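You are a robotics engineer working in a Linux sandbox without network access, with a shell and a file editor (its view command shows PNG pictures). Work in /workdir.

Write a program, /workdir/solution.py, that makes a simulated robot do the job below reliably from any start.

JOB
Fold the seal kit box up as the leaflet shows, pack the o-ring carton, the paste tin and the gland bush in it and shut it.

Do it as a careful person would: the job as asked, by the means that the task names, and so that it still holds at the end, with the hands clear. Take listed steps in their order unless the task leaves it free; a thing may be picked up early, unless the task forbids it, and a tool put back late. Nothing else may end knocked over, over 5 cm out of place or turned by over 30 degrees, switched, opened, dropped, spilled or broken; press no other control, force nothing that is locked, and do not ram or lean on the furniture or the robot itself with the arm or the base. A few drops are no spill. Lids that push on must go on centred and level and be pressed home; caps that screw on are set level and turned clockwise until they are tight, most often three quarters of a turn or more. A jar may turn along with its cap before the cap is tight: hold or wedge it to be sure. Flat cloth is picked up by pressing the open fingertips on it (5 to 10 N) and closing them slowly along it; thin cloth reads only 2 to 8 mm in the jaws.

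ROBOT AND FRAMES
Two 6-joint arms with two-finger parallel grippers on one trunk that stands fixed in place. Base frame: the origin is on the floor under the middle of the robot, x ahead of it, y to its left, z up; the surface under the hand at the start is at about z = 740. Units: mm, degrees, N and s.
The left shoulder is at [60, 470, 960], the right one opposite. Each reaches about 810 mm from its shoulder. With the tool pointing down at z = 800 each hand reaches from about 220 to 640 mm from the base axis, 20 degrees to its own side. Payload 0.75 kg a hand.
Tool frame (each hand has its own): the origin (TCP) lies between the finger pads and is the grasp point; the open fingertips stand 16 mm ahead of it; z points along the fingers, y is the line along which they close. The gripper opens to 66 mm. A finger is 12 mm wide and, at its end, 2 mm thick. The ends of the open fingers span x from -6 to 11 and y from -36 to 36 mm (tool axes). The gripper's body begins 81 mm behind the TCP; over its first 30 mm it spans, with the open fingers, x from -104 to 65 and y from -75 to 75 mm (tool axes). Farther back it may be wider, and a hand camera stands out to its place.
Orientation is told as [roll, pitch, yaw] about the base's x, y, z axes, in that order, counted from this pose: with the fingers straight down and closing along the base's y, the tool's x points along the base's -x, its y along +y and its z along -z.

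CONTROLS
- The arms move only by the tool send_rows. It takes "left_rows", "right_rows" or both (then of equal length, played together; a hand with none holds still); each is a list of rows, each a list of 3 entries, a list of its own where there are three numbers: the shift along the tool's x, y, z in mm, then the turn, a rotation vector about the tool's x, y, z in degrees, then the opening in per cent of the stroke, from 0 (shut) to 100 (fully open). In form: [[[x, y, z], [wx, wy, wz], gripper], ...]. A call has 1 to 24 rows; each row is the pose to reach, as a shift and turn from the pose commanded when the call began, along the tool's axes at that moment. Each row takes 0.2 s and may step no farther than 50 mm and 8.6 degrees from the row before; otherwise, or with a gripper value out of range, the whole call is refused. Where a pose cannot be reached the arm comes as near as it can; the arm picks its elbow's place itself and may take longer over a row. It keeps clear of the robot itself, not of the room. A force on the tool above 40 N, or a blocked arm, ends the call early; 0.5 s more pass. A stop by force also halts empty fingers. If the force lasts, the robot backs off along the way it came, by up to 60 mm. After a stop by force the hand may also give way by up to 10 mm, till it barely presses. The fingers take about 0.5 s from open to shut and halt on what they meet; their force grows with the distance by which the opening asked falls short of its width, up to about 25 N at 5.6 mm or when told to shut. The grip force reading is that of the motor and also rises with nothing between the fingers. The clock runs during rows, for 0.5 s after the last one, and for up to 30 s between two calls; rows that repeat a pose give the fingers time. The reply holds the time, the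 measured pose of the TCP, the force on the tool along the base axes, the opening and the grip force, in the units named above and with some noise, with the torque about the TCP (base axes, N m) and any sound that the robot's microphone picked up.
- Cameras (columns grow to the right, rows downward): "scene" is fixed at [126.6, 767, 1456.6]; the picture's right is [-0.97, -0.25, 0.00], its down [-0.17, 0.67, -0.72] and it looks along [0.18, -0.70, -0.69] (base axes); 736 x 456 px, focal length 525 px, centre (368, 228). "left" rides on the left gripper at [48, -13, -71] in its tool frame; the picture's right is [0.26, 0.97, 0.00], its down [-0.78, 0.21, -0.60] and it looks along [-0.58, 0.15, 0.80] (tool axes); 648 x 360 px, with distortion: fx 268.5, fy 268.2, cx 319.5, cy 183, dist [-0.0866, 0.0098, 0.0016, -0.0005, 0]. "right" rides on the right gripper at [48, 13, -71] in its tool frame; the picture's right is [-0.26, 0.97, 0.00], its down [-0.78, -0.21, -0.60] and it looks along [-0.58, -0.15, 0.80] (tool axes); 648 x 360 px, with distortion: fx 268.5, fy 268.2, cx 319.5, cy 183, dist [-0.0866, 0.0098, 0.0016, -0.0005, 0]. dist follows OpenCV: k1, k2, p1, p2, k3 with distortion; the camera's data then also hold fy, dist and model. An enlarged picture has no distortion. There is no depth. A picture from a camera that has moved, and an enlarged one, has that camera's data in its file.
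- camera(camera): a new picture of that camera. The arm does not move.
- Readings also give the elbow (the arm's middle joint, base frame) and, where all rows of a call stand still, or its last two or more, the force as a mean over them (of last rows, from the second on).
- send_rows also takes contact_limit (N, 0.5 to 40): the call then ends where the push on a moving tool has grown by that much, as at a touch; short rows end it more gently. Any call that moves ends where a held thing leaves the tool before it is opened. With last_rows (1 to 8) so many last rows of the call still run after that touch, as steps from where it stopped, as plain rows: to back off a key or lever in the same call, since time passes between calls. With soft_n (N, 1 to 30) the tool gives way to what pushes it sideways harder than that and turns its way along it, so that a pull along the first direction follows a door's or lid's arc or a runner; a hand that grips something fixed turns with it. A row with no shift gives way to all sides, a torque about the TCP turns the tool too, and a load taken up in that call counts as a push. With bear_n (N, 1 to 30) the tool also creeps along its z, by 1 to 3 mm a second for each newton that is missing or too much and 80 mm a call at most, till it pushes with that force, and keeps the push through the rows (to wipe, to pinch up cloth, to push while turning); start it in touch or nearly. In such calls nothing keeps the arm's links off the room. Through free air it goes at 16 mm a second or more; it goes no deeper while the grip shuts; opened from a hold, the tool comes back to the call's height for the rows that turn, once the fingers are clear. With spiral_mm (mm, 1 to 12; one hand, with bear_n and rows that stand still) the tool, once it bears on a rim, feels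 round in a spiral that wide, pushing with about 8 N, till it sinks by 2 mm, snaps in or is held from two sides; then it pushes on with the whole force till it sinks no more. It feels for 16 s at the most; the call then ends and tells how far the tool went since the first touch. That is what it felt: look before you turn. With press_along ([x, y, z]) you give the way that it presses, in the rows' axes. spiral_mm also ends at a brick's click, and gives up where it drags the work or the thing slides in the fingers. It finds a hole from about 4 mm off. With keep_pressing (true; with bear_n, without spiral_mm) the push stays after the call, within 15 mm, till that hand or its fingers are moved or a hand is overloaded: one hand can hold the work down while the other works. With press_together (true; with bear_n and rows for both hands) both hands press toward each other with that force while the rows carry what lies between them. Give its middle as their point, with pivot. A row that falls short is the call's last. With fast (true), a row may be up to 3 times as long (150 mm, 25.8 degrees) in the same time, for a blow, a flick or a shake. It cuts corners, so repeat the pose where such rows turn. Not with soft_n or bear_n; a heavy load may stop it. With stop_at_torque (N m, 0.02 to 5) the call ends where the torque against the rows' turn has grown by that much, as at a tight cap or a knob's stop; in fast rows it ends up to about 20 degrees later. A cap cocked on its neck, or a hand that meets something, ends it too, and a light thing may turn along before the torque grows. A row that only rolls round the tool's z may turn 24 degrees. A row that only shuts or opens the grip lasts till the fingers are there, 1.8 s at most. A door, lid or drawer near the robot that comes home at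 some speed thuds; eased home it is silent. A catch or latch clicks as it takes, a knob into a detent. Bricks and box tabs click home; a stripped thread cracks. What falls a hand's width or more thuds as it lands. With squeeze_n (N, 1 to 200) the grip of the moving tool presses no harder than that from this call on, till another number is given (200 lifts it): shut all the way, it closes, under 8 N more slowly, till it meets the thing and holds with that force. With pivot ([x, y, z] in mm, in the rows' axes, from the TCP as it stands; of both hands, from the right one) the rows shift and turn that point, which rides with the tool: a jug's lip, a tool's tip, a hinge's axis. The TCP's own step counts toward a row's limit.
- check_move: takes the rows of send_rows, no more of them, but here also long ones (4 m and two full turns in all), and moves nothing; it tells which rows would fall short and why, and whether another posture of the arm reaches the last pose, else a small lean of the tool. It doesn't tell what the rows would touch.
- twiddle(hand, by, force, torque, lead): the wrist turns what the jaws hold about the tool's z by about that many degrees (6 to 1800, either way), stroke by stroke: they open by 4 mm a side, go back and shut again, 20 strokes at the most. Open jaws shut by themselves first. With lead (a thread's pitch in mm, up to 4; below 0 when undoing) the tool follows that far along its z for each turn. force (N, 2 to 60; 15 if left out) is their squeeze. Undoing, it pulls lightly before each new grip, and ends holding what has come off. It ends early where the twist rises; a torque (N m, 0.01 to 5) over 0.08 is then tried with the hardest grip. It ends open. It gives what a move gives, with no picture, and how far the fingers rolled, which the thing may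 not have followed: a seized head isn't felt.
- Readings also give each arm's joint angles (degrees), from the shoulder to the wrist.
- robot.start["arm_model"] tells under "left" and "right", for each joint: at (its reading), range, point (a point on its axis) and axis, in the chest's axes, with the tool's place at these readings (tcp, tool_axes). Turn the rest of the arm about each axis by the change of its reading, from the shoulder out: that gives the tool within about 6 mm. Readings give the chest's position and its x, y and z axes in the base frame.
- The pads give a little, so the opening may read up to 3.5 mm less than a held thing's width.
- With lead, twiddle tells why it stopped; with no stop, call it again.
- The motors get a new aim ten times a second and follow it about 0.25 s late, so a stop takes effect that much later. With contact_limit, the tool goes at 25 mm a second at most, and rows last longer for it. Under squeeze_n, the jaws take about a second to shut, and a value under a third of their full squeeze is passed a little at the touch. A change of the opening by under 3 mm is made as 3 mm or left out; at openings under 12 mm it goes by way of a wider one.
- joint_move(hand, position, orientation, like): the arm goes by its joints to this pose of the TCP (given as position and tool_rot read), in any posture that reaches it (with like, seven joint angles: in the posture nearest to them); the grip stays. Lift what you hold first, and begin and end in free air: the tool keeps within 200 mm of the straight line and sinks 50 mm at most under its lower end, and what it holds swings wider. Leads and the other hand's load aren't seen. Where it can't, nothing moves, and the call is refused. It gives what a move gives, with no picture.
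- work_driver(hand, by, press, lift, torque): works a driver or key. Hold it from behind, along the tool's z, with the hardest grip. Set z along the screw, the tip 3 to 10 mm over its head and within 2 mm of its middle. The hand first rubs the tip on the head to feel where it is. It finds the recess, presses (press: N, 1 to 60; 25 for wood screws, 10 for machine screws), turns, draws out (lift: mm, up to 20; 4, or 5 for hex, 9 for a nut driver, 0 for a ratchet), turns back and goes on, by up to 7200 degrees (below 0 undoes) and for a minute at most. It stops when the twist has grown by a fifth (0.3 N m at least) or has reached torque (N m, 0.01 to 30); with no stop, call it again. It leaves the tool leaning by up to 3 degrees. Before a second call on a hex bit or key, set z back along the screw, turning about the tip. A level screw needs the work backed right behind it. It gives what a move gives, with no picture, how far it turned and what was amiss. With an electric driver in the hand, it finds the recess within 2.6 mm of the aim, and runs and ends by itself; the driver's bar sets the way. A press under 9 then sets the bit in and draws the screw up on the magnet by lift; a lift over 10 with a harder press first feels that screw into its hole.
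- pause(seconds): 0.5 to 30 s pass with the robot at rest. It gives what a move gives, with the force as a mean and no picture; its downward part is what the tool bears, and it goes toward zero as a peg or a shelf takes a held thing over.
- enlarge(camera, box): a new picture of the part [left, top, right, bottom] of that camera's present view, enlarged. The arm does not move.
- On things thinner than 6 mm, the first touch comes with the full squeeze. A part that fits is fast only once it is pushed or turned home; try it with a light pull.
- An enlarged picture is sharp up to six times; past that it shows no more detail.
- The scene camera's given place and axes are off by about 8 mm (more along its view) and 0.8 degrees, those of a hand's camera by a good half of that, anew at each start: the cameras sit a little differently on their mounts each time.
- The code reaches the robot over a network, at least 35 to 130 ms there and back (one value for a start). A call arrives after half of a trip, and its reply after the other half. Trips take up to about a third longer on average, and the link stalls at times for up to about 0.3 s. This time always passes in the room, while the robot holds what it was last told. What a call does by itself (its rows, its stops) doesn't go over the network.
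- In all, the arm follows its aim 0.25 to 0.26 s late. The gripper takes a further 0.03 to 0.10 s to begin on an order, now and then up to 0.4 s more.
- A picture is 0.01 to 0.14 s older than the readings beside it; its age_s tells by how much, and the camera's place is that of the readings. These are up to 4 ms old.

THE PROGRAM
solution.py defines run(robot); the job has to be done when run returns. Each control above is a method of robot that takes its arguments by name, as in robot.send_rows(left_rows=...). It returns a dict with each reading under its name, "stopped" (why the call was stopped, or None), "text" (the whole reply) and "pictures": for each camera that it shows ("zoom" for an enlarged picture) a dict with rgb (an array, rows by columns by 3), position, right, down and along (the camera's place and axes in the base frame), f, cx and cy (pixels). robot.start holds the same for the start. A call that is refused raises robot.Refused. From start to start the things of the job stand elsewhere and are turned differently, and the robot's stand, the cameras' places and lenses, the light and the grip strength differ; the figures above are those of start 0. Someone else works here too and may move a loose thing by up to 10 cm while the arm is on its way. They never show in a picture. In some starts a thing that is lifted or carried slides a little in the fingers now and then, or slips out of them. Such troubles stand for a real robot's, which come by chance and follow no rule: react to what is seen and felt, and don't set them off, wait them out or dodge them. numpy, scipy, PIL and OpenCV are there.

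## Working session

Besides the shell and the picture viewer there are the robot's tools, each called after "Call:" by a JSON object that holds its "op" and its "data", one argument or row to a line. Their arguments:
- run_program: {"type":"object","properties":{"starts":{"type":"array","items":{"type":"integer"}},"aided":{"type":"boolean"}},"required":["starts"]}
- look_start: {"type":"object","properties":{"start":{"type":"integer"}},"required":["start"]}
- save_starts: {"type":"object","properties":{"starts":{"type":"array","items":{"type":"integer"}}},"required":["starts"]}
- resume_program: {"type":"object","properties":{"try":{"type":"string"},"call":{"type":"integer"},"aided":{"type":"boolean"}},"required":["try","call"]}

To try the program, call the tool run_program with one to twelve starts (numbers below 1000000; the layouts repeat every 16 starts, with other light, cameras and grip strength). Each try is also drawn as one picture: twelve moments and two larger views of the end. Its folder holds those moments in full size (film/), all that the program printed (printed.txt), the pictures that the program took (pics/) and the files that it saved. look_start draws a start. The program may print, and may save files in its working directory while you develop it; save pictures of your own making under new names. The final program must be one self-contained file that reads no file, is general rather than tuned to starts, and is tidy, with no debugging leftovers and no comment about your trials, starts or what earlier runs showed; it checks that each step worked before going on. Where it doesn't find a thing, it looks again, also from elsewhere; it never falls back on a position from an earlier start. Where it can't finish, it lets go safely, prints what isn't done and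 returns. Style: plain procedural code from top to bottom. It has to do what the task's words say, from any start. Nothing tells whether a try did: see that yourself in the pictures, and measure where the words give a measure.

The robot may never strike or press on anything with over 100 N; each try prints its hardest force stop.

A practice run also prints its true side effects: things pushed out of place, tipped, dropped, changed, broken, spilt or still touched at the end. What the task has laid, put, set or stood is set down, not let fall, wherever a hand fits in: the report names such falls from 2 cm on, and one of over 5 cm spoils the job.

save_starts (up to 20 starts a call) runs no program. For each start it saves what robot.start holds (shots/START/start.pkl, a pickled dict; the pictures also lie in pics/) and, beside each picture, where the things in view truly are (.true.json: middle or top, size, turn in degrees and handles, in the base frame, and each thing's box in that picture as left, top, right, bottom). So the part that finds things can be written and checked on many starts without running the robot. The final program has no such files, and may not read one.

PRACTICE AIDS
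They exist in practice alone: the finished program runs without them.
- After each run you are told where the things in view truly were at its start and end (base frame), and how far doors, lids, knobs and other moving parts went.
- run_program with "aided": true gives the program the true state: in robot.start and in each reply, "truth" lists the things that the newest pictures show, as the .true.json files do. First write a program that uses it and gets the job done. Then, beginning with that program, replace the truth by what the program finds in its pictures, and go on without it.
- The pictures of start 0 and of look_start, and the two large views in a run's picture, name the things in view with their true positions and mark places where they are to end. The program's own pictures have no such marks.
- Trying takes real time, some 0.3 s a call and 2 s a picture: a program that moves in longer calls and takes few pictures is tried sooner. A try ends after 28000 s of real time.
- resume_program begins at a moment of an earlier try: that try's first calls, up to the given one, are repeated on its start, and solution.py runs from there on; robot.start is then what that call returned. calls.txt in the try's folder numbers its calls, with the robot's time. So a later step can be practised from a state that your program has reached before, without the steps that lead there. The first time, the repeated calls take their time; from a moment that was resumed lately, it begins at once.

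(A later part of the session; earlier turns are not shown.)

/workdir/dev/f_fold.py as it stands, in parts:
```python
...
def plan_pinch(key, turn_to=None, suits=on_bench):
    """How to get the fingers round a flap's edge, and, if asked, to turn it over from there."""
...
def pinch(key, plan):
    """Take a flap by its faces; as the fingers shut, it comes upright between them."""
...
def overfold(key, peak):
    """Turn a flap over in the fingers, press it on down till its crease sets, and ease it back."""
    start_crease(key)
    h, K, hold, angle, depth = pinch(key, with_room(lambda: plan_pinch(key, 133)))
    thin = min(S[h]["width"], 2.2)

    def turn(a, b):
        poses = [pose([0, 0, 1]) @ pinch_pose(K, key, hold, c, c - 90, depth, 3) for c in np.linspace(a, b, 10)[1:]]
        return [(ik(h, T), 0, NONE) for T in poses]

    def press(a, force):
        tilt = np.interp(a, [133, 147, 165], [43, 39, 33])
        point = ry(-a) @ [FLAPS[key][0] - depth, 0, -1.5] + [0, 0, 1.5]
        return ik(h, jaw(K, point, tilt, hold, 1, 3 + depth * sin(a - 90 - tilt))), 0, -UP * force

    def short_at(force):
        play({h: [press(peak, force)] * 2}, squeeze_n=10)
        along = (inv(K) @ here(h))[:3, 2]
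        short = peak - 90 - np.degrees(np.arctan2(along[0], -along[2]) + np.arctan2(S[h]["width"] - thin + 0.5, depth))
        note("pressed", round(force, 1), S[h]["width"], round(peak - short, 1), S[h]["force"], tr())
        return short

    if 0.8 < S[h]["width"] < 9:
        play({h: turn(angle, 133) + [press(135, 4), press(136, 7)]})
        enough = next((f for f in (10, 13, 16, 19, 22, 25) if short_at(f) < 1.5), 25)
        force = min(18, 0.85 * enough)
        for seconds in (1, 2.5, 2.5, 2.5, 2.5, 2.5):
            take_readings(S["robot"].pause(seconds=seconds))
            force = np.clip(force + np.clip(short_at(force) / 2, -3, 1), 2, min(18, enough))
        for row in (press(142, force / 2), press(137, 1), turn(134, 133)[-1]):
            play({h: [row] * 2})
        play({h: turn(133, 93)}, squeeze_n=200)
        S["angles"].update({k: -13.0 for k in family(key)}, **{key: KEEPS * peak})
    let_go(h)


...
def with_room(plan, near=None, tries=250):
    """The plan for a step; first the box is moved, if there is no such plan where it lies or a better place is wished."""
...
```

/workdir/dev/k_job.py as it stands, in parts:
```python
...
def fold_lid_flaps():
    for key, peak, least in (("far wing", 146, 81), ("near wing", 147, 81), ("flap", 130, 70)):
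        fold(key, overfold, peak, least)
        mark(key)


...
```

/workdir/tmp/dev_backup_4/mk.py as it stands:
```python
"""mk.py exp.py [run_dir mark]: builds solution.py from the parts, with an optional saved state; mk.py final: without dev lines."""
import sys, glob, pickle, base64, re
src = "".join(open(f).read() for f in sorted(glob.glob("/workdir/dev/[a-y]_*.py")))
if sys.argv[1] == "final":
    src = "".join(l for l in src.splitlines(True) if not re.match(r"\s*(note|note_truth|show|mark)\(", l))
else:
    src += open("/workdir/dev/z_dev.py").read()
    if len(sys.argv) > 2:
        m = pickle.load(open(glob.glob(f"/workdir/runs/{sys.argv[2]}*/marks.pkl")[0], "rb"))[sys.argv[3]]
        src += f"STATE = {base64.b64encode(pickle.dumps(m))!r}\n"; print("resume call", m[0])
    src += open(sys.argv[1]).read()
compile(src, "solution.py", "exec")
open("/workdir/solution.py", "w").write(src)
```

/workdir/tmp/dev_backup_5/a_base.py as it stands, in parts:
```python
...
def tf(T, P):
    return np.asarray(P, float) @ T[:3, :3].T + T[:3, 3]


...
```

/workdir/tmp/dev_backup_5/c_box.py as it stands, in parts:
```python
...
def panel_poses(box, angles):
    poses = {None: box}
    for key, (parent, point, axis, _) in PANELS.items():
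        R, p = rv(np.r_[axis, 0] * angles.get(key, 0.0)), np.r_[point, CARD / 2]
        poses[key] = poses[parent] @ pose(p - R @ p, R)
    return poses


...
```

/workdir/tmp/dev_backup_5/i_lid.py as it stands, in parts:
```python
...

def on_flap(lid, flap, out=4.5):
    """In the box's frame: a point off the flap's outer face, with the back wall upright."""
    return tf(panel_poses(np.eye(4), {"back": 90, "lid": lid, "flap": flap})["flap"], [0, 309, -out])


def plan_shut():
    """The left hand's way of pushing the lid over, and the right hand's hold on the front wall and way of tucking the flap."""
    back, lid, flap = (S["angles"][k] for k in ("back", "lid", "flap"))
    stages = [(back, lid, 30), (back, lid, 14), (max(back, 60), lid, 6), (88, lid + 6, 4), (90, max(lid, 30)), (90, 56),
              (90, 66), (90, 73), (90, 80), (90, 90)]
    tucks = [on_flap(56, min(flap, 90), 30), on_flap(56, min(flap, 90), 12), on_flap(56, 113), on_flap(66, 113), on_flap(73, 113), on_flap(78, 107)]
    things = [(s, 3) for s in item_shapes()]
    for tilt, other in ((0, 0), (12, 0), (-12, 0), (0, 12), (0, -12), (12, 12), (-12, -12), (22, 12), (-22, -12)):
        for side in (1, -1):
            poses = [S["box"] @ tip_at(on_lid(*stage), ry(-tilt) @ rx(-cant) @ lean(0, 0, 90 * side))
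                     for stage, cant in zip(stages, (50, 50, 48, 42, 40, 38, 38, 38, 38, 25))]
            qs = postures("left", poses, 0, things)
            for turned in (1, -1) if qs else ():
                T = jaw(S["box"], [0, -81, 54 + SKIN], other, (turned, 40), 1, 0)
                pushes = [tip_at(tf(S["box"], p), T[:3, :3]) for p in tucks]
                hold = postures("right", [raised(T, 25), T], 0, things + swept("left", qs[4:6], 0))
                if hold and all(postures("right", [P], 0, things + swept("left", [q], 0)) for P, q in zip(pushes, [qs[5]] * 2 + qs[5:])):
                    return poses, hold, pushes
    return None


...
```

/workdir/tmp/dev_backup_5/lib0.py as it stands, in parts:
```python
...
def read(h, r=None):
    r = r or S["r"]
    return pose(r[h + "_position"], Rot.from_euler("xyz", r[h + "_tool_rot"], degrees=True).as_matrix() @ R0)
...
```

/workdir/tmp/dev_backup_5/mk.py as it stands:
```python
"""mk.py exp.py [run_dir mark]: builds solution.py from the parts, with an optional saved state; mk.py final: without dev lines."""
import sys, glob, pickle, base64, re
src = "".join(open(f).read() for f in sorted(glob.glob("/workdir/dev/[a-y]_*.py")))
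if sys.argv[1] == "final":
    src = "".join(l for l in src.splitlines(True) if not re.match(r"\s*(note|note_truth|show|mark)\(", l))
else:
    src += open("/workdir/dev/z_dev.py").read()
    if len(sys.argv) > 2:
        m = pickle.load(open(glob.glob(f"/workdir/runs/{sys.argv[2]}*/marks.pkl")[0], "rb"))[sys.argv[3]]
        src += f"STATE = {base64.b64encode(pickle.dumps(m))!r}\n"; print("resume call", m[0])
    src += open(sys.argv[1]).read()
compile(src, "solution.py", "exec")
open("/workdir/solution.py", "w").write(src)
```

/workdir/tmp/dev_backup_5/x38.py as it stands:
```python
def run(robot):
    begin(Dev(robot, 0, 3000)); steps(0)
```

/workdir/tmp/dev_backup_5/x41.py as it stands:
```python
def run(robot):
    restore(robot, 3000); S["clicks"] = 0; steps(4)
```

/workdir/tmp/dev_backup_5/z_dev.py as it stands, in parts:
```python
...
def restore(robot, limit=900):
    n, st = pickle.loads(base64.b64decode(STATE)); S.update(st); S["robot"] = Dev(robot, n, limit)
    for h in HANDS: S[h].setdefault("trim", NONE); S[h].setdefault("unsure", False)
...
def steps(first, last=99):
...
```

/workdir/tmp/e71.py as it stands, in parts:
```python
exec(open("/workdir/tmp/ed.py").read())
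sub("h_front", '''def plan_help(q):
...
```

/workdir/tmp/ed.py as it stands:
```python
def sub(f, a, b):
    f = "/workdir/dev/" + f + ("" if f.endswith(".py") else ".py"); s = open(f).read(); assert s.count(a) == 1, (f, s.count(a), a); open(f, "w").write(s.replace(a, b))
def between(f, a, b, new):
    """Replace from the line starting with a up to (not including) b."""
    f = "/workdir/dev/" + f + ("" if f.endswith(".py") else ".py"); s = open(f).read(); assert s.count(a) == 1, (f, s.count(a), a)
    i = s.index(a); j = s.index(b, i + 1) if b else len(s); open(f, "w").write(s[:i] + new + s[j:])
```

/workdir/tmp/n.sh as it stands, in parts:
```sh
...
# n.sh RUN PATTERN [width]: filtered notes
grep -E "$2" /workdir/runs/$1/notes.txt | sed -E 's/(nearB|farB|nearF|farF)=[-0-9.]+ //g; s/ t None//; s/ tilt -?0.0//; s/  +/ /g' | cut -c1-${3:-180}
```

```bash
cd /workdir; for s in 119 114 116; do echo == $s; awk '/^flap pinch/{p=1} p{print; n++} n>9{exit}' runs/069_start$s/notes.txt | sed -E 's/(nearB|farB|nearF|farF|inner|top|near|far|front|nearW|farW)=[-0-9.]+ ?//g; s/  +/ /g' | cut -c1-150; done
```

```text
== 119
flap pinch: width 2.1 depth 14 back=35.9 flap=79.3 box [391.0, 138.0, 789.0] -8.0 t36
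pressed 10 3.6 139.7 [ 1.2 -1.1 10.3] back=36.0 flap=140.7 box [392.0, 137.0, 789.0] -8.0 t36
pressed 8.5 3.6 139.8 [-0.2 -1. 6.9] back=36.0 flap=140.0 box [392.0, 137.0, 789.0] -8.0 t36
pressed 7.6 3.4 139.1 [ 3.2 -3.1 5.3] back=36.0 flap=139.0 box [392.0, 137.0, 789.0] -8.0 t36
pressed 7.0 3.4 139.0 [ 1.2 -1.2 4.2] back=36.0 flap=138.8 box [392.0, 137.0, 789.0] -8.0 t36
pressed 6.5 3.1 137.9 [ 0. -1.3 4.1] back=36.0 flap=137.4 box [392.0, 137.0, 789.0] -8.0 t36
pressed 6.6 2.9 137.2 [0.5 0.1 2.7] back=36.0 flap=136.4 box [392.0, 137.0, 789.0] -8.0 t36
pressed 7.0 2.7 136.4 [ 2. -2.4 5.1] back=36.0 flap=135.9 box [392.0, 137.0, 789.0] -8.0 t36
fits flap 2 [(401, 0.75)]
look 31 flap call 591 t None clear 0.75 box [390.5 137.8 787.8] -8.9 tilt 35.6 back=36 flap=81 || OFF -0.3 -1.2 -0.3 
== 114
flap pinch: width 2.2 depth 14 back=35.4 flap=78.4 box [389.0, 89.0, 788.0] 4.0 t35
pressed 10 3.7 139.6 [ 2.1 -2.3 11.1] back=35.5 flap=140.9 box [391.0, 88.0, 789.0] 4.0 t35
pressed 8.5 3.4 138.6 [ 0.6 -0.5 9. ] back=35.5 flap=140.2 box [391.0, 88.0, 789.0] 4.0 t35
pressed 8.2 3.4 138.7 [ 1.1 -1.9 7.7] back=35.5 flap=139.4 box [391.0, 88.0, 789.0] 4.0 t35
pressed 7.8 3.4 138.7 [ 0.7 -2.1 6.9] back=35.5 flap=138.9 box [391.0, 88.0, 789.0] 4.0 t35
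pressed 7.5 3.1 137.7 [-0.7 -0.5 7.4] back=35.5 flap=137.5 box [391.0, 88.0, 789.0] 4.0 t35
pressed 7.7 2.8 136.6 [ 1.2 -2.5 8. ] back=35.5 flap=137.0 box [391.0, 88.0, 789.0] 4.0 t35
pressed 8.4 3.1 137.5 [ 0.8 -1.4 8.7] back=35.5 flap=138.6 box [391.0, 88.0, 789.0] 4.0 t35
fits flap 2 [(346, 0.73)]
look 25 flap call 513 t None clear 0.73 box [389. 85.7 787.4] 3.9 tilt 35.3 back=35 flap=82 || OFF -0.1 -1.0 -0.3 
== 116
flap pinch: width 1.8 depth 11 back=35.9 flap=79.7 box [378.0, 97.0, 789.0] 0.0 t36
pressed 10 3.9 143.9 [ 3. -3.7 12. ] back=36.0 flap=141.9 box [380.0, 96.0, 789.0] 1.0 t36
pressed 8.5 4.2 145.4 [ 2.8 -3.5 6.3] back=36.0 flap=142.6 box [380.0, 96.0, 789.0] 1.0 t36
pressed 5.5 3.4 142.0 [ 1.1 -1.1 2.4] back=36.0 flap=138.7 box [380.0, 96.0, 789.0] 1.0 t36
pressed 3.5 3.1 140.5 [ 0.7 -1.8 0.8] back=36.0 flap=137.0 box [380.0, 96.0, 789.0] 1.0 t36
pressed 2.2 2.9 139.4 [ 1.4 -1.4 0.4] back=36.0 flap=135.7 box [380.0, 96.0, 789.0] 1.0 t36
pressed 2.0 2.6 137.9 [-0.8 0.9 0.9] back=36.0 flap=134.7 box [380.0, 96.0, 789.0] 1.0 t36
pressed 2.0 2.6 137.9 [-0.3 0.7 1.2] back=36.0 flap=133.9 box [380.0, 95.0, 789.0] 1.0 t36
fits flap 2 [(385, 0.76)]
look 30 flap call 590 t None clear 0.76 box [377.4 95.6 787.7] -0.2 tilt 35.6 back=36 flap=83 || OFF -0.9 -1.1 -0.6 top:90/86 inner:90/94
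```

```bash
cd /workdir; cat > tmp/e72.py <<'EOF'
exec(open("/workdir/tmp/ed.py").read())
sub("f_fold", '''    h, K, hold, angle, depth = pinch(key, with_room(lambda: plan_pinch(key, 133)))
''', '''    turned = min(133, peak - 5)
    h, K, hold, angle, depth = pinch(key, with_room(lambda: plan_pinch(key, turned)))
''')
sub("f_fold", "tilt = np.interp(a, [133, 147, 165], [43, 39, 33])", "tilt = turned - 90 - 0.3 * (a - turned)")
sub("f_fold", "turn(angle, 133) + [press(135, 4), press(136, 7)]", "turn(angle, turned) + [press(turned + 2, 4), press(turned + 3, 7)]")
sub("f_fold", "(press(142, force / 2), press(137, 1), turn(134, 133)[-1])", "(press((turned + peak) / 2, force / 2), press(turned + 3, 1), turn(turned + 1, turned)[-1])")
sub("f_fold", "turn(133, 93)", "turn(turned, 93)")
sub("k_job", '("flap", 130, 70)', '("flap", 128, 69)')
EOF
python3 tmp/e72.py; python3 dev/mk.py dev/x38.py && timeout 300 python3 dev/fake.py 12; python3 dev/mk.py dev/x41.py 069_start121 look15
```

```text
MARK pack_all call 547 t 0.0
MARK shut_box call 584 t 0.0
DONE
calls 585
resume call 338
```

Call:
{"op": "resume_program", "data": {
  "try": "069_start121",
  "call": 338,
  "aided": true
}}

```text
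start 121: the program ran to its end; ended at 1929 s after 471 calls; force stops 0; side effects: none; picture: runs/070_start121/film.png
truly, at the start (base frame, mm): seal kit box middle [432.0, 154.0, 741.0], turned -6.0 degrees; o-ring carton middle [434.0, -125.0, 750.0], turned 94.0 degrees; seal kit box inside top [433.0, 155.0, 743.0], turned -6.0 degrees; paste tin middle [294.0, -25.0, 749.0], turned 124.0 degrees; gland bush middle [618.0, -99.0, 750.0], turned -25.0 degrees; jack ram middle [432.0, -257.0, 820.0], turned -90.0 degrees; wiper ring middle [344.0, -259.0, 769.0], turned -90.0 degrees; seal kit box back wall middle [444.0, 260.0, 741.0], turned to -0.0 degrees (shut 90.0, open 0.0); seal kit box left back ear middle [333.0, 272.0, 741.0], turned to 0.0 degrees (shut 90.0, open 0.0); seal kit box left side middle [321.0, 166.0, 741.0], turned to 0.0 degrees (shut 90.0, open 0.0); oil tank middle [512.0, -267.0, 808.0], turned -90.0 degrees; seal kit box inner wall middle [415.0, -10.0, 741.0], turned to -0.0 degrees (shut 90.0, open 0.0); tank o-ring middle [332.0, -354.0, 769.0], turned -90.0 degrees; jack parts board middle [424.0, -309.0, 755.0], turned -90.0 degrees; seal kit box wall top middle [418.0, 18.0, 741.0], turned to -0.0 degrees (shut 90.0, open 0.0); seal kit box lid middle [455.0, 362.0, 741.0], turned to 0.0 degrees (shut 90.0, open 0.0)
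truly, at the end (base frame, mm): seal kit box middle [339.0, 58.0, 741.0], turned 8.0 degrees; seal kit box inside top [339.0, 60.0, 743.0], turned 8.0 degrees; jack ram middle [432.0, -257.0, 820.0], turned -90.0 degrees; tank o-ring middle [332.0, -354.0, 769.0], turned -90.0 degrees; top nut middle [424.0, -349.0, 771.0], turned -90.0 degrees; wiper ring middle [344.0, -259.0, 769.0], turned -90.0 degrees; ram cylinder middle [516.0, -357.0, 805.0], turned -90.0 degrees; oil tank middle [512.0, -267.0, 808.0], turned -90.0 degrees; jack parts board middle [424.0, -309.0, 755.0], turned -90.0 degrees; jack base middle [439.0, -540.0, 788.0], turned -90.0 degrees; seal kit box back wall middle [328.0, 140.0, 767.0], turned to 87.7 degrees (shut 90.0, open 0.0); seal kit box left back ear middle [271.0, 128.0, 767.0], turned to 89.5 degrees (shut 90.0, open 0.0); seal kit box lid middle [338.0, 65.0, 789.0], turned to 94.8 degrees (shut 90.0, open 0.0); seal kit box right lid wing middle [421.0, 74.0, 769.0], turned to 88.0 degrees (shut 90.0, open 0.0); seal kit box right side middle [425.0, 70.0, 767.0], turned to 89.7 degrees (shut 90.0, open 0.0); seal kit box wall top middle [350.0, -20.0, 793.0], turned to 81.9 degrees (shut 90.0, open 0.0)
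truly, parts that move: seal kit box back wall turns from 90 (shut) to 0 (open) degrees: -0 at the start, -1.3 to 91 on the way, 87.7 at the end; seal kit box left back ear turns from 90 (shut) to 0 (open) degrees: 0 at the start, -26.1 to 147.7 on the way, 89.5 at the end; seal kit box left side turns from 90 (shut) to 0 (open) degrees: 0 at the start, 0 to 147.2 on the way, 89.7 at the end; seal kit box inner wall turns from 90 (shut) to 0 (open) degrees: -0 at the start, -0 to 127.9 on the way, 97.2 at the end; seal kit box wall top turns from 90 (shut) to 0 (open) degrees: -0 at the start, -0.2 to 89.1 on the way, 81.9 at the end; seal kit box lid turns from 90 (shut) to 0 (open) degrees: 0 at the start, -2.2 to 94.9 on the way, 94.8 at the end; seal kit box left lid wing turns from 90 (shut) to 0 (open) degrees: 0 at the start, 0 to 149.1 on the way, 88.1 at the end; seal kit box front wall turns from 90 (shut) to 0 (open) degrees: -0 at the start, -3 to 90.6 on the way, 89.5 at the end
DONE
```

```bash
cd /workdir; sed -E 's/(nearB|farB|back|lid|flap|nearW|farW|near|far)=[-0-9.]+ ?//g; s/ box \[.*//; s/  +/ /g' runs/070_start121/notes.txt | head -75 | cut -c1-150;  awk '/MARK gland bush/{p=1} p{print; n++} n>56{exit}' runs/070_start121/notes.txt | grep -E "lid4|tucked|down l|free|held|off|look|SOUND" | sed -E 's/(nearB|farB|nearF|farF|inner|top)=[-0-9.]+ ?//g; s/ box \[.*//; s/  +/ /g' | cut -c1-190
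```

```text
MARK sprung call 338 t 840.2
item paste tin 0 [297. -28.] 0.73389703
aside paste tin [ 320. -160.]
over paste tin [-1.2 -0. ] 0.68314016
grasp paste tin 46.2
carried 46.2 True
fits floor 2 [(316, 0.75)]
look 16 floor call 360 t None clear 0.75
drag to [369.8 20.2] 14 by far left
far pinch: width 1.9 depth 14 front=52.2 inner=75.5 nearF=88.4 farF=88.4 top=34.3
fits far 2 [(319, 0.76)]
look 17 far call 370 t None clear 0.76
#375 upright r at [ 0.1 -66.4 57.8] err [ 4.5 -9.9 -3.3] F [-8.8 -6.7 2.5] w 66.0 | front=77.2 inner=75.4 nearF=88.4 farF=88.5 top=34.2
#376 again r at [ 0.6 -66.2 53.7] err [ 5. -9.4 -3.5] F [-7.8 -5.4 2.1] w 63.2 | front=77.2 inner=75.4 nearF=88.4 farF=88.5 top=34.2
#377 again r at [ 0.3 -68.4 48.6] err [ 4.7 -10.5 -4.9] F [-7.9 -5.7 1.7] w 56.7 | front=75.3 inner=75.4 nearF=88.4 farF=88.4 top=34.2
#378 again r at [ -0.2 -70.1 44.3] err [ 4.2 -10.9 -5.6] F [-8.8 -5.6 1.8] w 52.1 | front=73.5 inner=75.4 nearF=88.4 farF=88.4 top=34.2
#379 again r at [ -0.8 -71. 39.9] err [ 3.6 -10.4 -6.7] F [-8.2 -5.8 2.8] w 47.1 | front=73.7 inner=81.8 nearF=88.4 farF=88.4 top=35.9
#380 again r at [ -0.8 -71.4 38.1] err [ 3.6 -9.3 -5.1] F [-8.1 -5.1 4.5] w 42.5 | front=75.4 inner=85.8 nearF=88.5 farF=88.5 top=35.9
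#381 again r at [ -0.7 -71.8 37.2] err [ 3.7 -8. -3. ] F [-7. -4.7 5.2] w 37.8 | front=78.2 inner=94.8 nearF=88.8 farF=88.8 top=30.8
#382 again r at [ -0.5 -71.5 36.7] err [ 3.9 -5.8 -0.6] F [-7.1 -5. 8.6] w 36.0 | front=79.7 inner=103.3 nearF=88.9 farF=88.9 top=23.7
#383 again r at [ -0.4 -71. 36.3] err [ 3.9 -3.4 1.7] F [-6.6 -4.4 12.6] w 35.0 | front=81.0 inner=106.1 nearF=89.2 farF=89.2 top=22.3
#384 down r at [ -0.4 -70.8 30.5] err [ 4. -2.7 0.5] F [-0.3 -1.9 4.8] w 30.1 | front=85.9 inner=109.4 nearF=89.4 farF=89.4 top=31.6
stopped: stopped in row 2 (right hand): the held thing left the tool; the commanded pose is now the measured one
#386 down r at [ -1.1 -71.9 30.4] err [ 3.2 -4.2 5. ] F [-9.8 -7.6 0.7] w 25.7 | front=87.0 inner=105.1 nearF=89.4 farF=89.4 top=42.6
#387 down r at [ -0.6 -70.4 30.1] err [ 3.7 -2.5 9.3] F [-13. -9.8 2.2] w 25.7 | front=89.1 inner=104.8 nearF=89.6 farF=89.6 top=42.9
#388 down r at [ 1.7 -70.5 27.5] err [ 6.1 -2.5 11.5] F [-8.2 -7.7 3.5] w 24.2 | front=90.3 inner=107.9 nearF=89.8 farF=89.8 top=44.9
#389 sink0 r at [ 1.8 -70.4 27.5] err [ 6.2 -2.4 11.4] F [-7.1 -6.6 3.9] w 23.9 | front=90.3 inner=107.9 nearF=89.8 farF=89.8 top=44.9
#390 sink5 r at [ -0.4 -71.6 18.9] err [ 3.9 -3.6 2.8] F [-4. -4.3 3.8] w 23.2 | front=88.9 inner=111.7 nearF=89.5 farF=89.5 top=48.1
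#391 up3 r at [ 2.9 -75.2 25.3] err [ 7.2 -7.2 6.2] F [-4.1 -7.4 -7.4] w 8.1 | front=90.6 inner=121.7 nearF=90.0 farF=90.0 top=57.6
#392 seat r at [ 3. -75.5 22.5] err [ 0.2 -0.4 -2.8] F [2.1 3.2 2. ] w 8.4 | front=90.5 inner=119.9 nearF=90.0 farF=90.0 top=59.5
catch up left True 11.2 1.1
#401 ridge0 l at [-69. -75.7 58.8] err [-0.4 1.3 1.7] F [-0.2 3. 2.2] w 0.0 | front=90.5 inner=119.5 nearF=90.0 farF=90.0 top=60.0
#402 ridge5 l at [-69. -75.9 57.2] err [-0.4 1.1 0.2] F [-1.1 -2.9 7.8] w 0.0 | front=90.5 inner=119.5 nearF=90.0 farF=90.0 top=60.0
#403 ridge10 l at [-69.1 -75.9 57. ] err [-0.4 1.1 -0. ] F [-0.6 -0.4 14.4] w 0.0 | front=90.5 inner=119.2 nearF=90.0 farF=90.0 top=60.3
#404 ridge15 l at [-69.1 -75.9 57. ] err [-0.4 1.1 -0. ] F [-1.1 -5.4 20. ] w 0.0 | front=90.5 inner=118.9 nearF=90.0 farF=90.0 top=60.6
#405 ridge20 l at [-69.1 -75.8 57. ] err [-0.4 1.2 -0. ] F [ 0.6 -10.6 24.3] w 0.0 | front=90.5 inner=118.3 nearF=90.0 farF=90.0 top=61.3
#406 ridge24 l at [-69.1 -75.7 56.9] err [-0.5 1.3 -0.1] F [ 0.4 10.9 27.8] w 0.0 | front=90.4 inner=116.4 nearF=90.0 farF=90.0 top=63.3
#407 ridge28 l at [-69.1 -75.1 56. ] err [-0.4 1.9 -1.1] F [ 1.5 5.6 29.7] w 0.0 | front=90.1 inner=105.3 nearF=89.7 farF=89.7 top=75.0
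 SOUND 408 heard: click, click
#409 ridge30 l at [-69.3 -74.8 54.9] err [-0.6 2.2 -2.2] F [ 0.6 12.7 33.8] w 0.0 | front=90.2 inner=97.7 nearF=89.8 farF=89.8 top=82.8
#411 held l at [-69.3 -74.4 54.2] err [-0.7 2.6 -2.9] F [ 1. 2. 33.1] w 0.0 | front=90.5 inner=91.5 nearF=90.0 farF=90.0 top=89.1
catch up right True 4.7 1.1
fits inner 2 [(267, 0.74), (234, 0.74), (199, 0.63)]
look 18 inner call 418 t None clear 0.74
MARK fold_front call 418 t None
drag to [390. 70.] 3 by far left
far pinch: width 1.9 depth 14 front=89.4 inner=91.5 nearF=89.6 farF=89.6 top=87.7
fits far 2 [(270, 0.72)]
look 19 far call 429 t None clear 0.72
rock: width 8.4 front=89.8 inner=92.7 nearF=89.6 farF=89.6 top=87.8
held 9.0 front=90.5 inner=92.9 nearF=90.0 farF=90.0 top=87.7
rocked 8.4 front=90.0 inner=97.1 nearF=89.6 farF=89.6 top=83.4
fits back 2 [(244, 0.73), (4, 0.49)]
look 20 back call 442 t None clear 0.73
MARK fold_back call 442 t None
caught 51.8 of 46.5 slant -2.8 skated False farF=89.6
far wing left (1, 0) stroke: width 31.3 False farF=89.6
caught 48.7 of 46.5 slant -2.8 skated False farF=89.6
far wing left (1, 0) stroke: width 31.0 False farF=89.6
fits far wing 2 [(239, 0.73)]
look 21 far wing call 461 t None clear 0.73
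caught 47.4 of 46.5 slant -2.8 skated False farF=89.6
far wing left (1, 0) stroke: width 38.8 True farF=89.6
fits far wing 2 [(241, 0.74)]
look 22 far wing call 473 t None clear 0.74
far wing pinch: width 1.9 depth 13 farF=89.6
pressed 10 5.6 146.5 [-4.3 2.7 9.7] inner=97.4 top=81.7
pressed 8.5 5.6 146.4 [-1.7 0.4 5.3] inner=97.4 top=81.7
pressed 8.3 5.6 146.5 [-3. 1.5 4.7] inner=97.4 top=81.7
pressed 8.0 5.3 145.1 [-2.6 2. 3.3] inner=97.5 top=81.7
pressed 8.5 5.0 144.2 [-0.7 1.9 5. ] inner=97.5 top=81.7
pressed 9.4 5.0 144.4 [1.9 0.2 7.7] inner=97.5 top=81.7
pressed 10.0 5.0 144.3 [3. 0.2 7.5] inner=97.5 top=81.7
fits far wing 2 [(263, 0.72)]
look 23 far wing call 503 t None clear 0.72
#726 lid4 l at [ 2.8 -16.3 121.9] err [ 2.8 2.9 -3.8] F [-2.5 5.9 1.8] w 0.0 | front=89.5 nearW=88.5 near=89.1 lid=54.4 flap=74.8 farW=87.7 far=89.7
#729 tucked r at [ 4.4 -55.6 120.3] err [4.4 0.4 3.6] F [-6.3 -6.9 3. ] w 0.0 | front=89.5 nearW=88.5 near=89.1 lid=61.3 flap=90.2 farW=87.7 far=89.7
#730 down l at [ 1.9 -28.8 104.7] err [ 1.9 1.6 -2.4] F [-2.4 4.5 2.3] w 0.0 | front=89.5 nearW=88.5 near=89.1 lid=70.8 flap=91.0 farW=87.8 far=89.7
#731 down l at [ 1.9 -34.9 90.6] err [ 1.9 1.3 -2.4] F [-2.1 5.4 4.6] w 0.0 | front=89.5 nearW=88.5 near=89.1 lid=77.8 flap=91.1 farW=87.8 far=89.7
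#732 down l at [ 3.4 -43.7 91.1] err [ 3.4 -3.4 12.7] F [-5.1 14.4 18.8] w 0.0 | front=89.6 nearW=88.5 near=89.1 lid=73.3 flap=96.7 farW=87.8 far=89.7
#733 free l at [ 4.6 -45.4 90.9] err [ 4.6 -5.1 12.5] F [-4.2 9.5 14.9] w 0.0 | front=89.5 nearW=88.5 near=89.1 lid=73.4 flap=96.5 farW=87.8 far=89.7
#734 off l at [ 0.1 -20.3 104.9] err [ 0.1 -1.5 -1. ] F [ 2.5 -5.9 -3.1] w 0.0 | front=89.5 nearW=88.5 near=89.1 lid=69.2 flap=75.3 farW=87.8 far=89.7
look 35 lid call 739 t None clear 0.76
#755 lid4 l at [ 3.9 -20.1 126.7] err [ 3.9 -0.9 1. ] F [-2.9 5.8 2.2] w 0.0 | front=89.5 nearW=88.7 near=89.5 lid=63.0 flap=75.3 farW=87.7 far=89.7
#758 tucked r at [ 4.8 -57.4 120.7] err [ 4.8 -1.4 4. ] F [-5.5 -5.7 2.2] w 0.0 | front=89.5 nearW=88.6 near=89.5 lid=63.3 flap=79.8 farW=87.7 far=89.7
#759 down l at [ 3.9 -30.2 107.1] err [ 3.9 0.2 -0. ] F [-3. 5.2 1.9] w 0.0 | front=89.5 nearW=88.6 near=89.5 lid=71.0 flap=87.3 farW=87.8 far=89.7
#760 down l at [ 3.8 -35.5 94.2] err [3.8 0.8 1.2] F [-2.2 4.8 3.2] w 0.0 | front=89.5 nearW=88.5 near=89.5 lid=76.6 flap=89.7 farW=87.8 far=89.7
#761 down l at [ 5.1 -42.8 91.2] err [ 5.1 -2.5 12.8] F [-5. 10.9 12.9] w 0.0 | front=89.5 nearW=88.4 near=89.5 lid=73.3 flap=95.2 farW=87.8 far=89.7
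#762 free l at [ 5.3 -43.9 90.9] err [ 5.3 -3.6 12.6] F [-3.5 8.1 12.3] w 0.0 | front=89.5 nearW=88.4 near=89.5 lid=73.3 flap=95.1 farW=87.8 far=89.7
#763 off l at [ 0.3 -21.2 107.1] err [ 0.3 -2.5 1.1] F [ 3.5 -5.8 -3.1] w 0.0 | front=89.5 nearW=88.4 near=89.5 lid=69.2 flap=75.3 farW=87.7 far=89.7
look 36 lid call 768 t None clear 0.76
#782 lid4 l at [ 2.2 -17.9 125.8] err [2.2 1.3 0. ] F [-3. 6. 1.7] w 0.0 | front=89.5 nearW=88.4 near=89.7 lid=62.9 flap=75.3 farW=87.7 far=89.8
#785 tucked r at [ -0.7 -57.5 115.6] err [-0.7 -1.5 -1.1] F [-6. -5.5 1.9] w 0.0 | front=89.5 nearW=88.4 near=89.7 lid=63.3 flap=88.3 farW=87.7 far=89.8
#786 down l at [ 1.1 -28.6 107. ] err [ 1.1 1.8 -0.1] F [-4.1 5.6 2.2] w 0.0 | front=89.5 nearW=88.2 near=89.7 lid=70.8 flap=92.8 farW=87.8 far=89.8
#787 down l at [ 1.1 -35.5 92.6] err [ 1.1 0.8 -0.4] F [-2.8 4.2 1.9] w 0.0 | front=89.5 nearW=88.1 near=89.7 lid=77.0 flap=92.6 farW=87.8 far=89.8
#788 down l at [ 2.2 -39.4 78.8] err [2.2 0.9 0.5] F [-2.8 5.3 3.4] w 0.0 | front=89.5 nearW=88.1 near=89.7 lid=82.8 flap=92.3 farW=87.9 far=89.8
#789 free l at [ 2.2 -39.7 78.6] err [2.2 0.6 0.3] F [-2.9 5.6 3. ] w 0.0 | front=89.5 nearW=88.1 near=89.7 lid=82.9 flap=92.3 farW=87.9 far=89.8
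```

View /workdir/runs/070_start121/film.png

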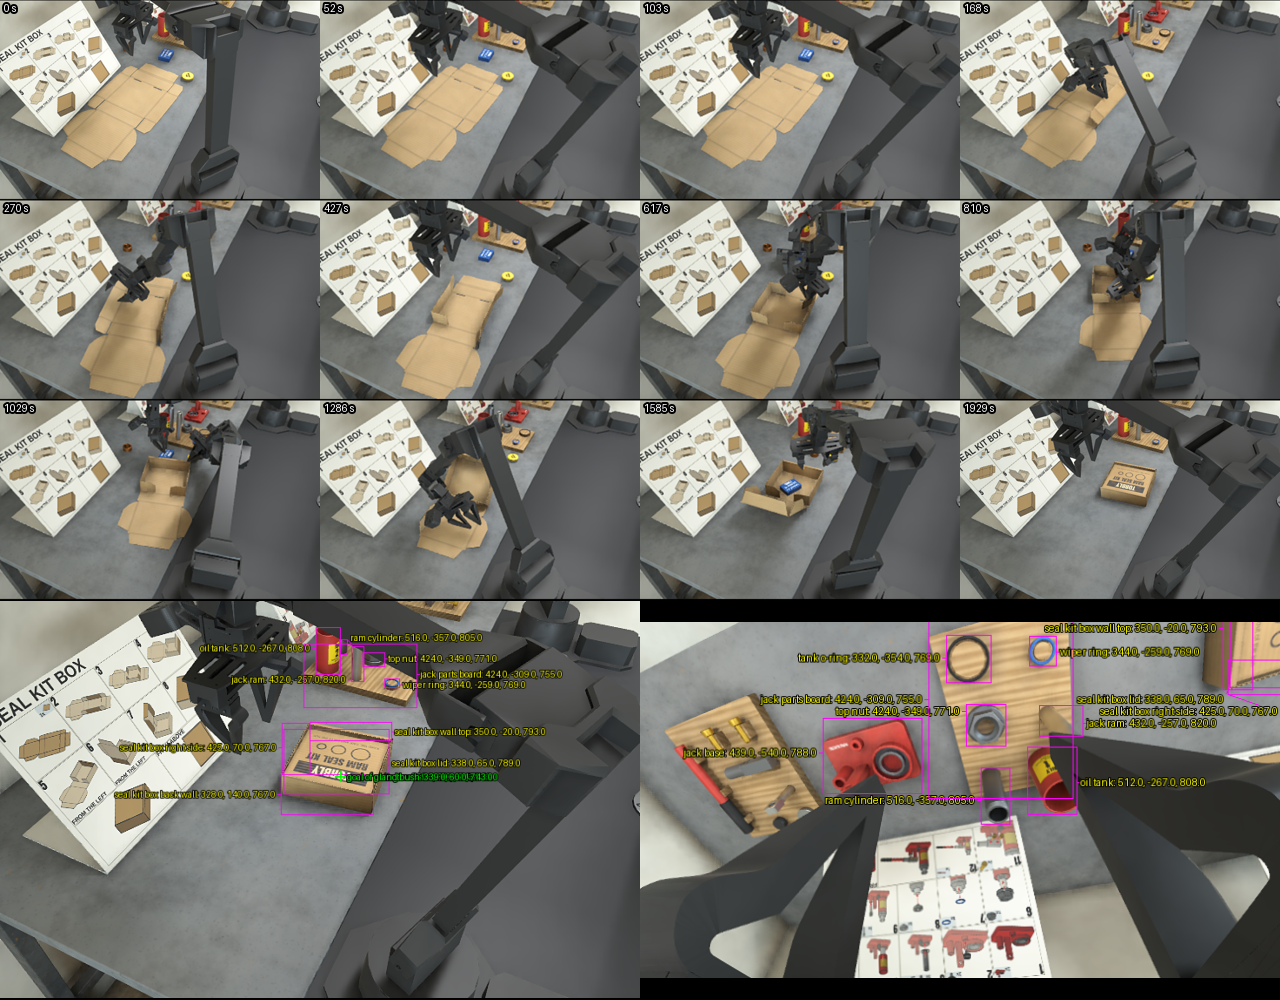

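```bash
cd /workdir; cat > tmp/e73.py <<'EOF'
exec(open("/workdir/tmp/ed.py").read())
between("i_lid", "def on_flap(", "def plan_shut", '''def on_flap(lid, flap, out=3.0, radius=31):
    """In the box's frame: a point off the flap's outer face, with the back wall upright."""
    return tf(panel_poses(np.eye(4), {"back": 90, "lid": lid, "flap": flap})["flap"], [0, 286 + radius, -out])


''')
sub("i_lid", "on_flap(56, 113), on_flap(66, 113), on_flap(73, 113), on_flap(78, 107)]", "on_flap(56, 113), on_flap(66, 116), on_flap(73, 116), on_flap(78, 112, 3, 23)]")
sub("i_lid", "tucks = [on_flap(56, min(flap, 90), 30), on_flap(56, min(flap, 90), 12), on", "tucks = [on_flap(56, min(flap, 90), 30), on_flap(56, min(flap, 90), 12),\n             on")
sub("k_job", '("flap", 128, 69)', '("flap", 130, 70)')
EOF
python3 tmp/e73.py; grep -E "MARK" runs/070_start121/notes.txt | tail -8; cat > dev/x43.py <<'EOF'
def run(robot):
    restore(robot, 3000); steps(8)
EOF
python3 dev/mk.py dev/x38.py && timeout 300 python3 dev/fake.py 12; cat runs/070_start121/calls.txt | head -3; cat runs/070_start121/calls.txt | tail -2
```

```text
MARK near wing call 564 t None
MARK flap call 605 t None
MARK fold_lid_flaps call 605 t None
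MARK o-ring carton call 641 t None
MARK paste tin call 691 t None
MARK gland bush call 711 t None
MARK pack_all call 711 t None
MARK shut_box call 808 t None
MARK pack_all call 547 t 0.0
MARK shut_box call 584 t 0.0
DONE
calls 585
1 2.8 s send_rows
2 5.5 s send_rows
3 5.6 s camera
808 1925.2 s camera
809 1928.8 s send_rows
```

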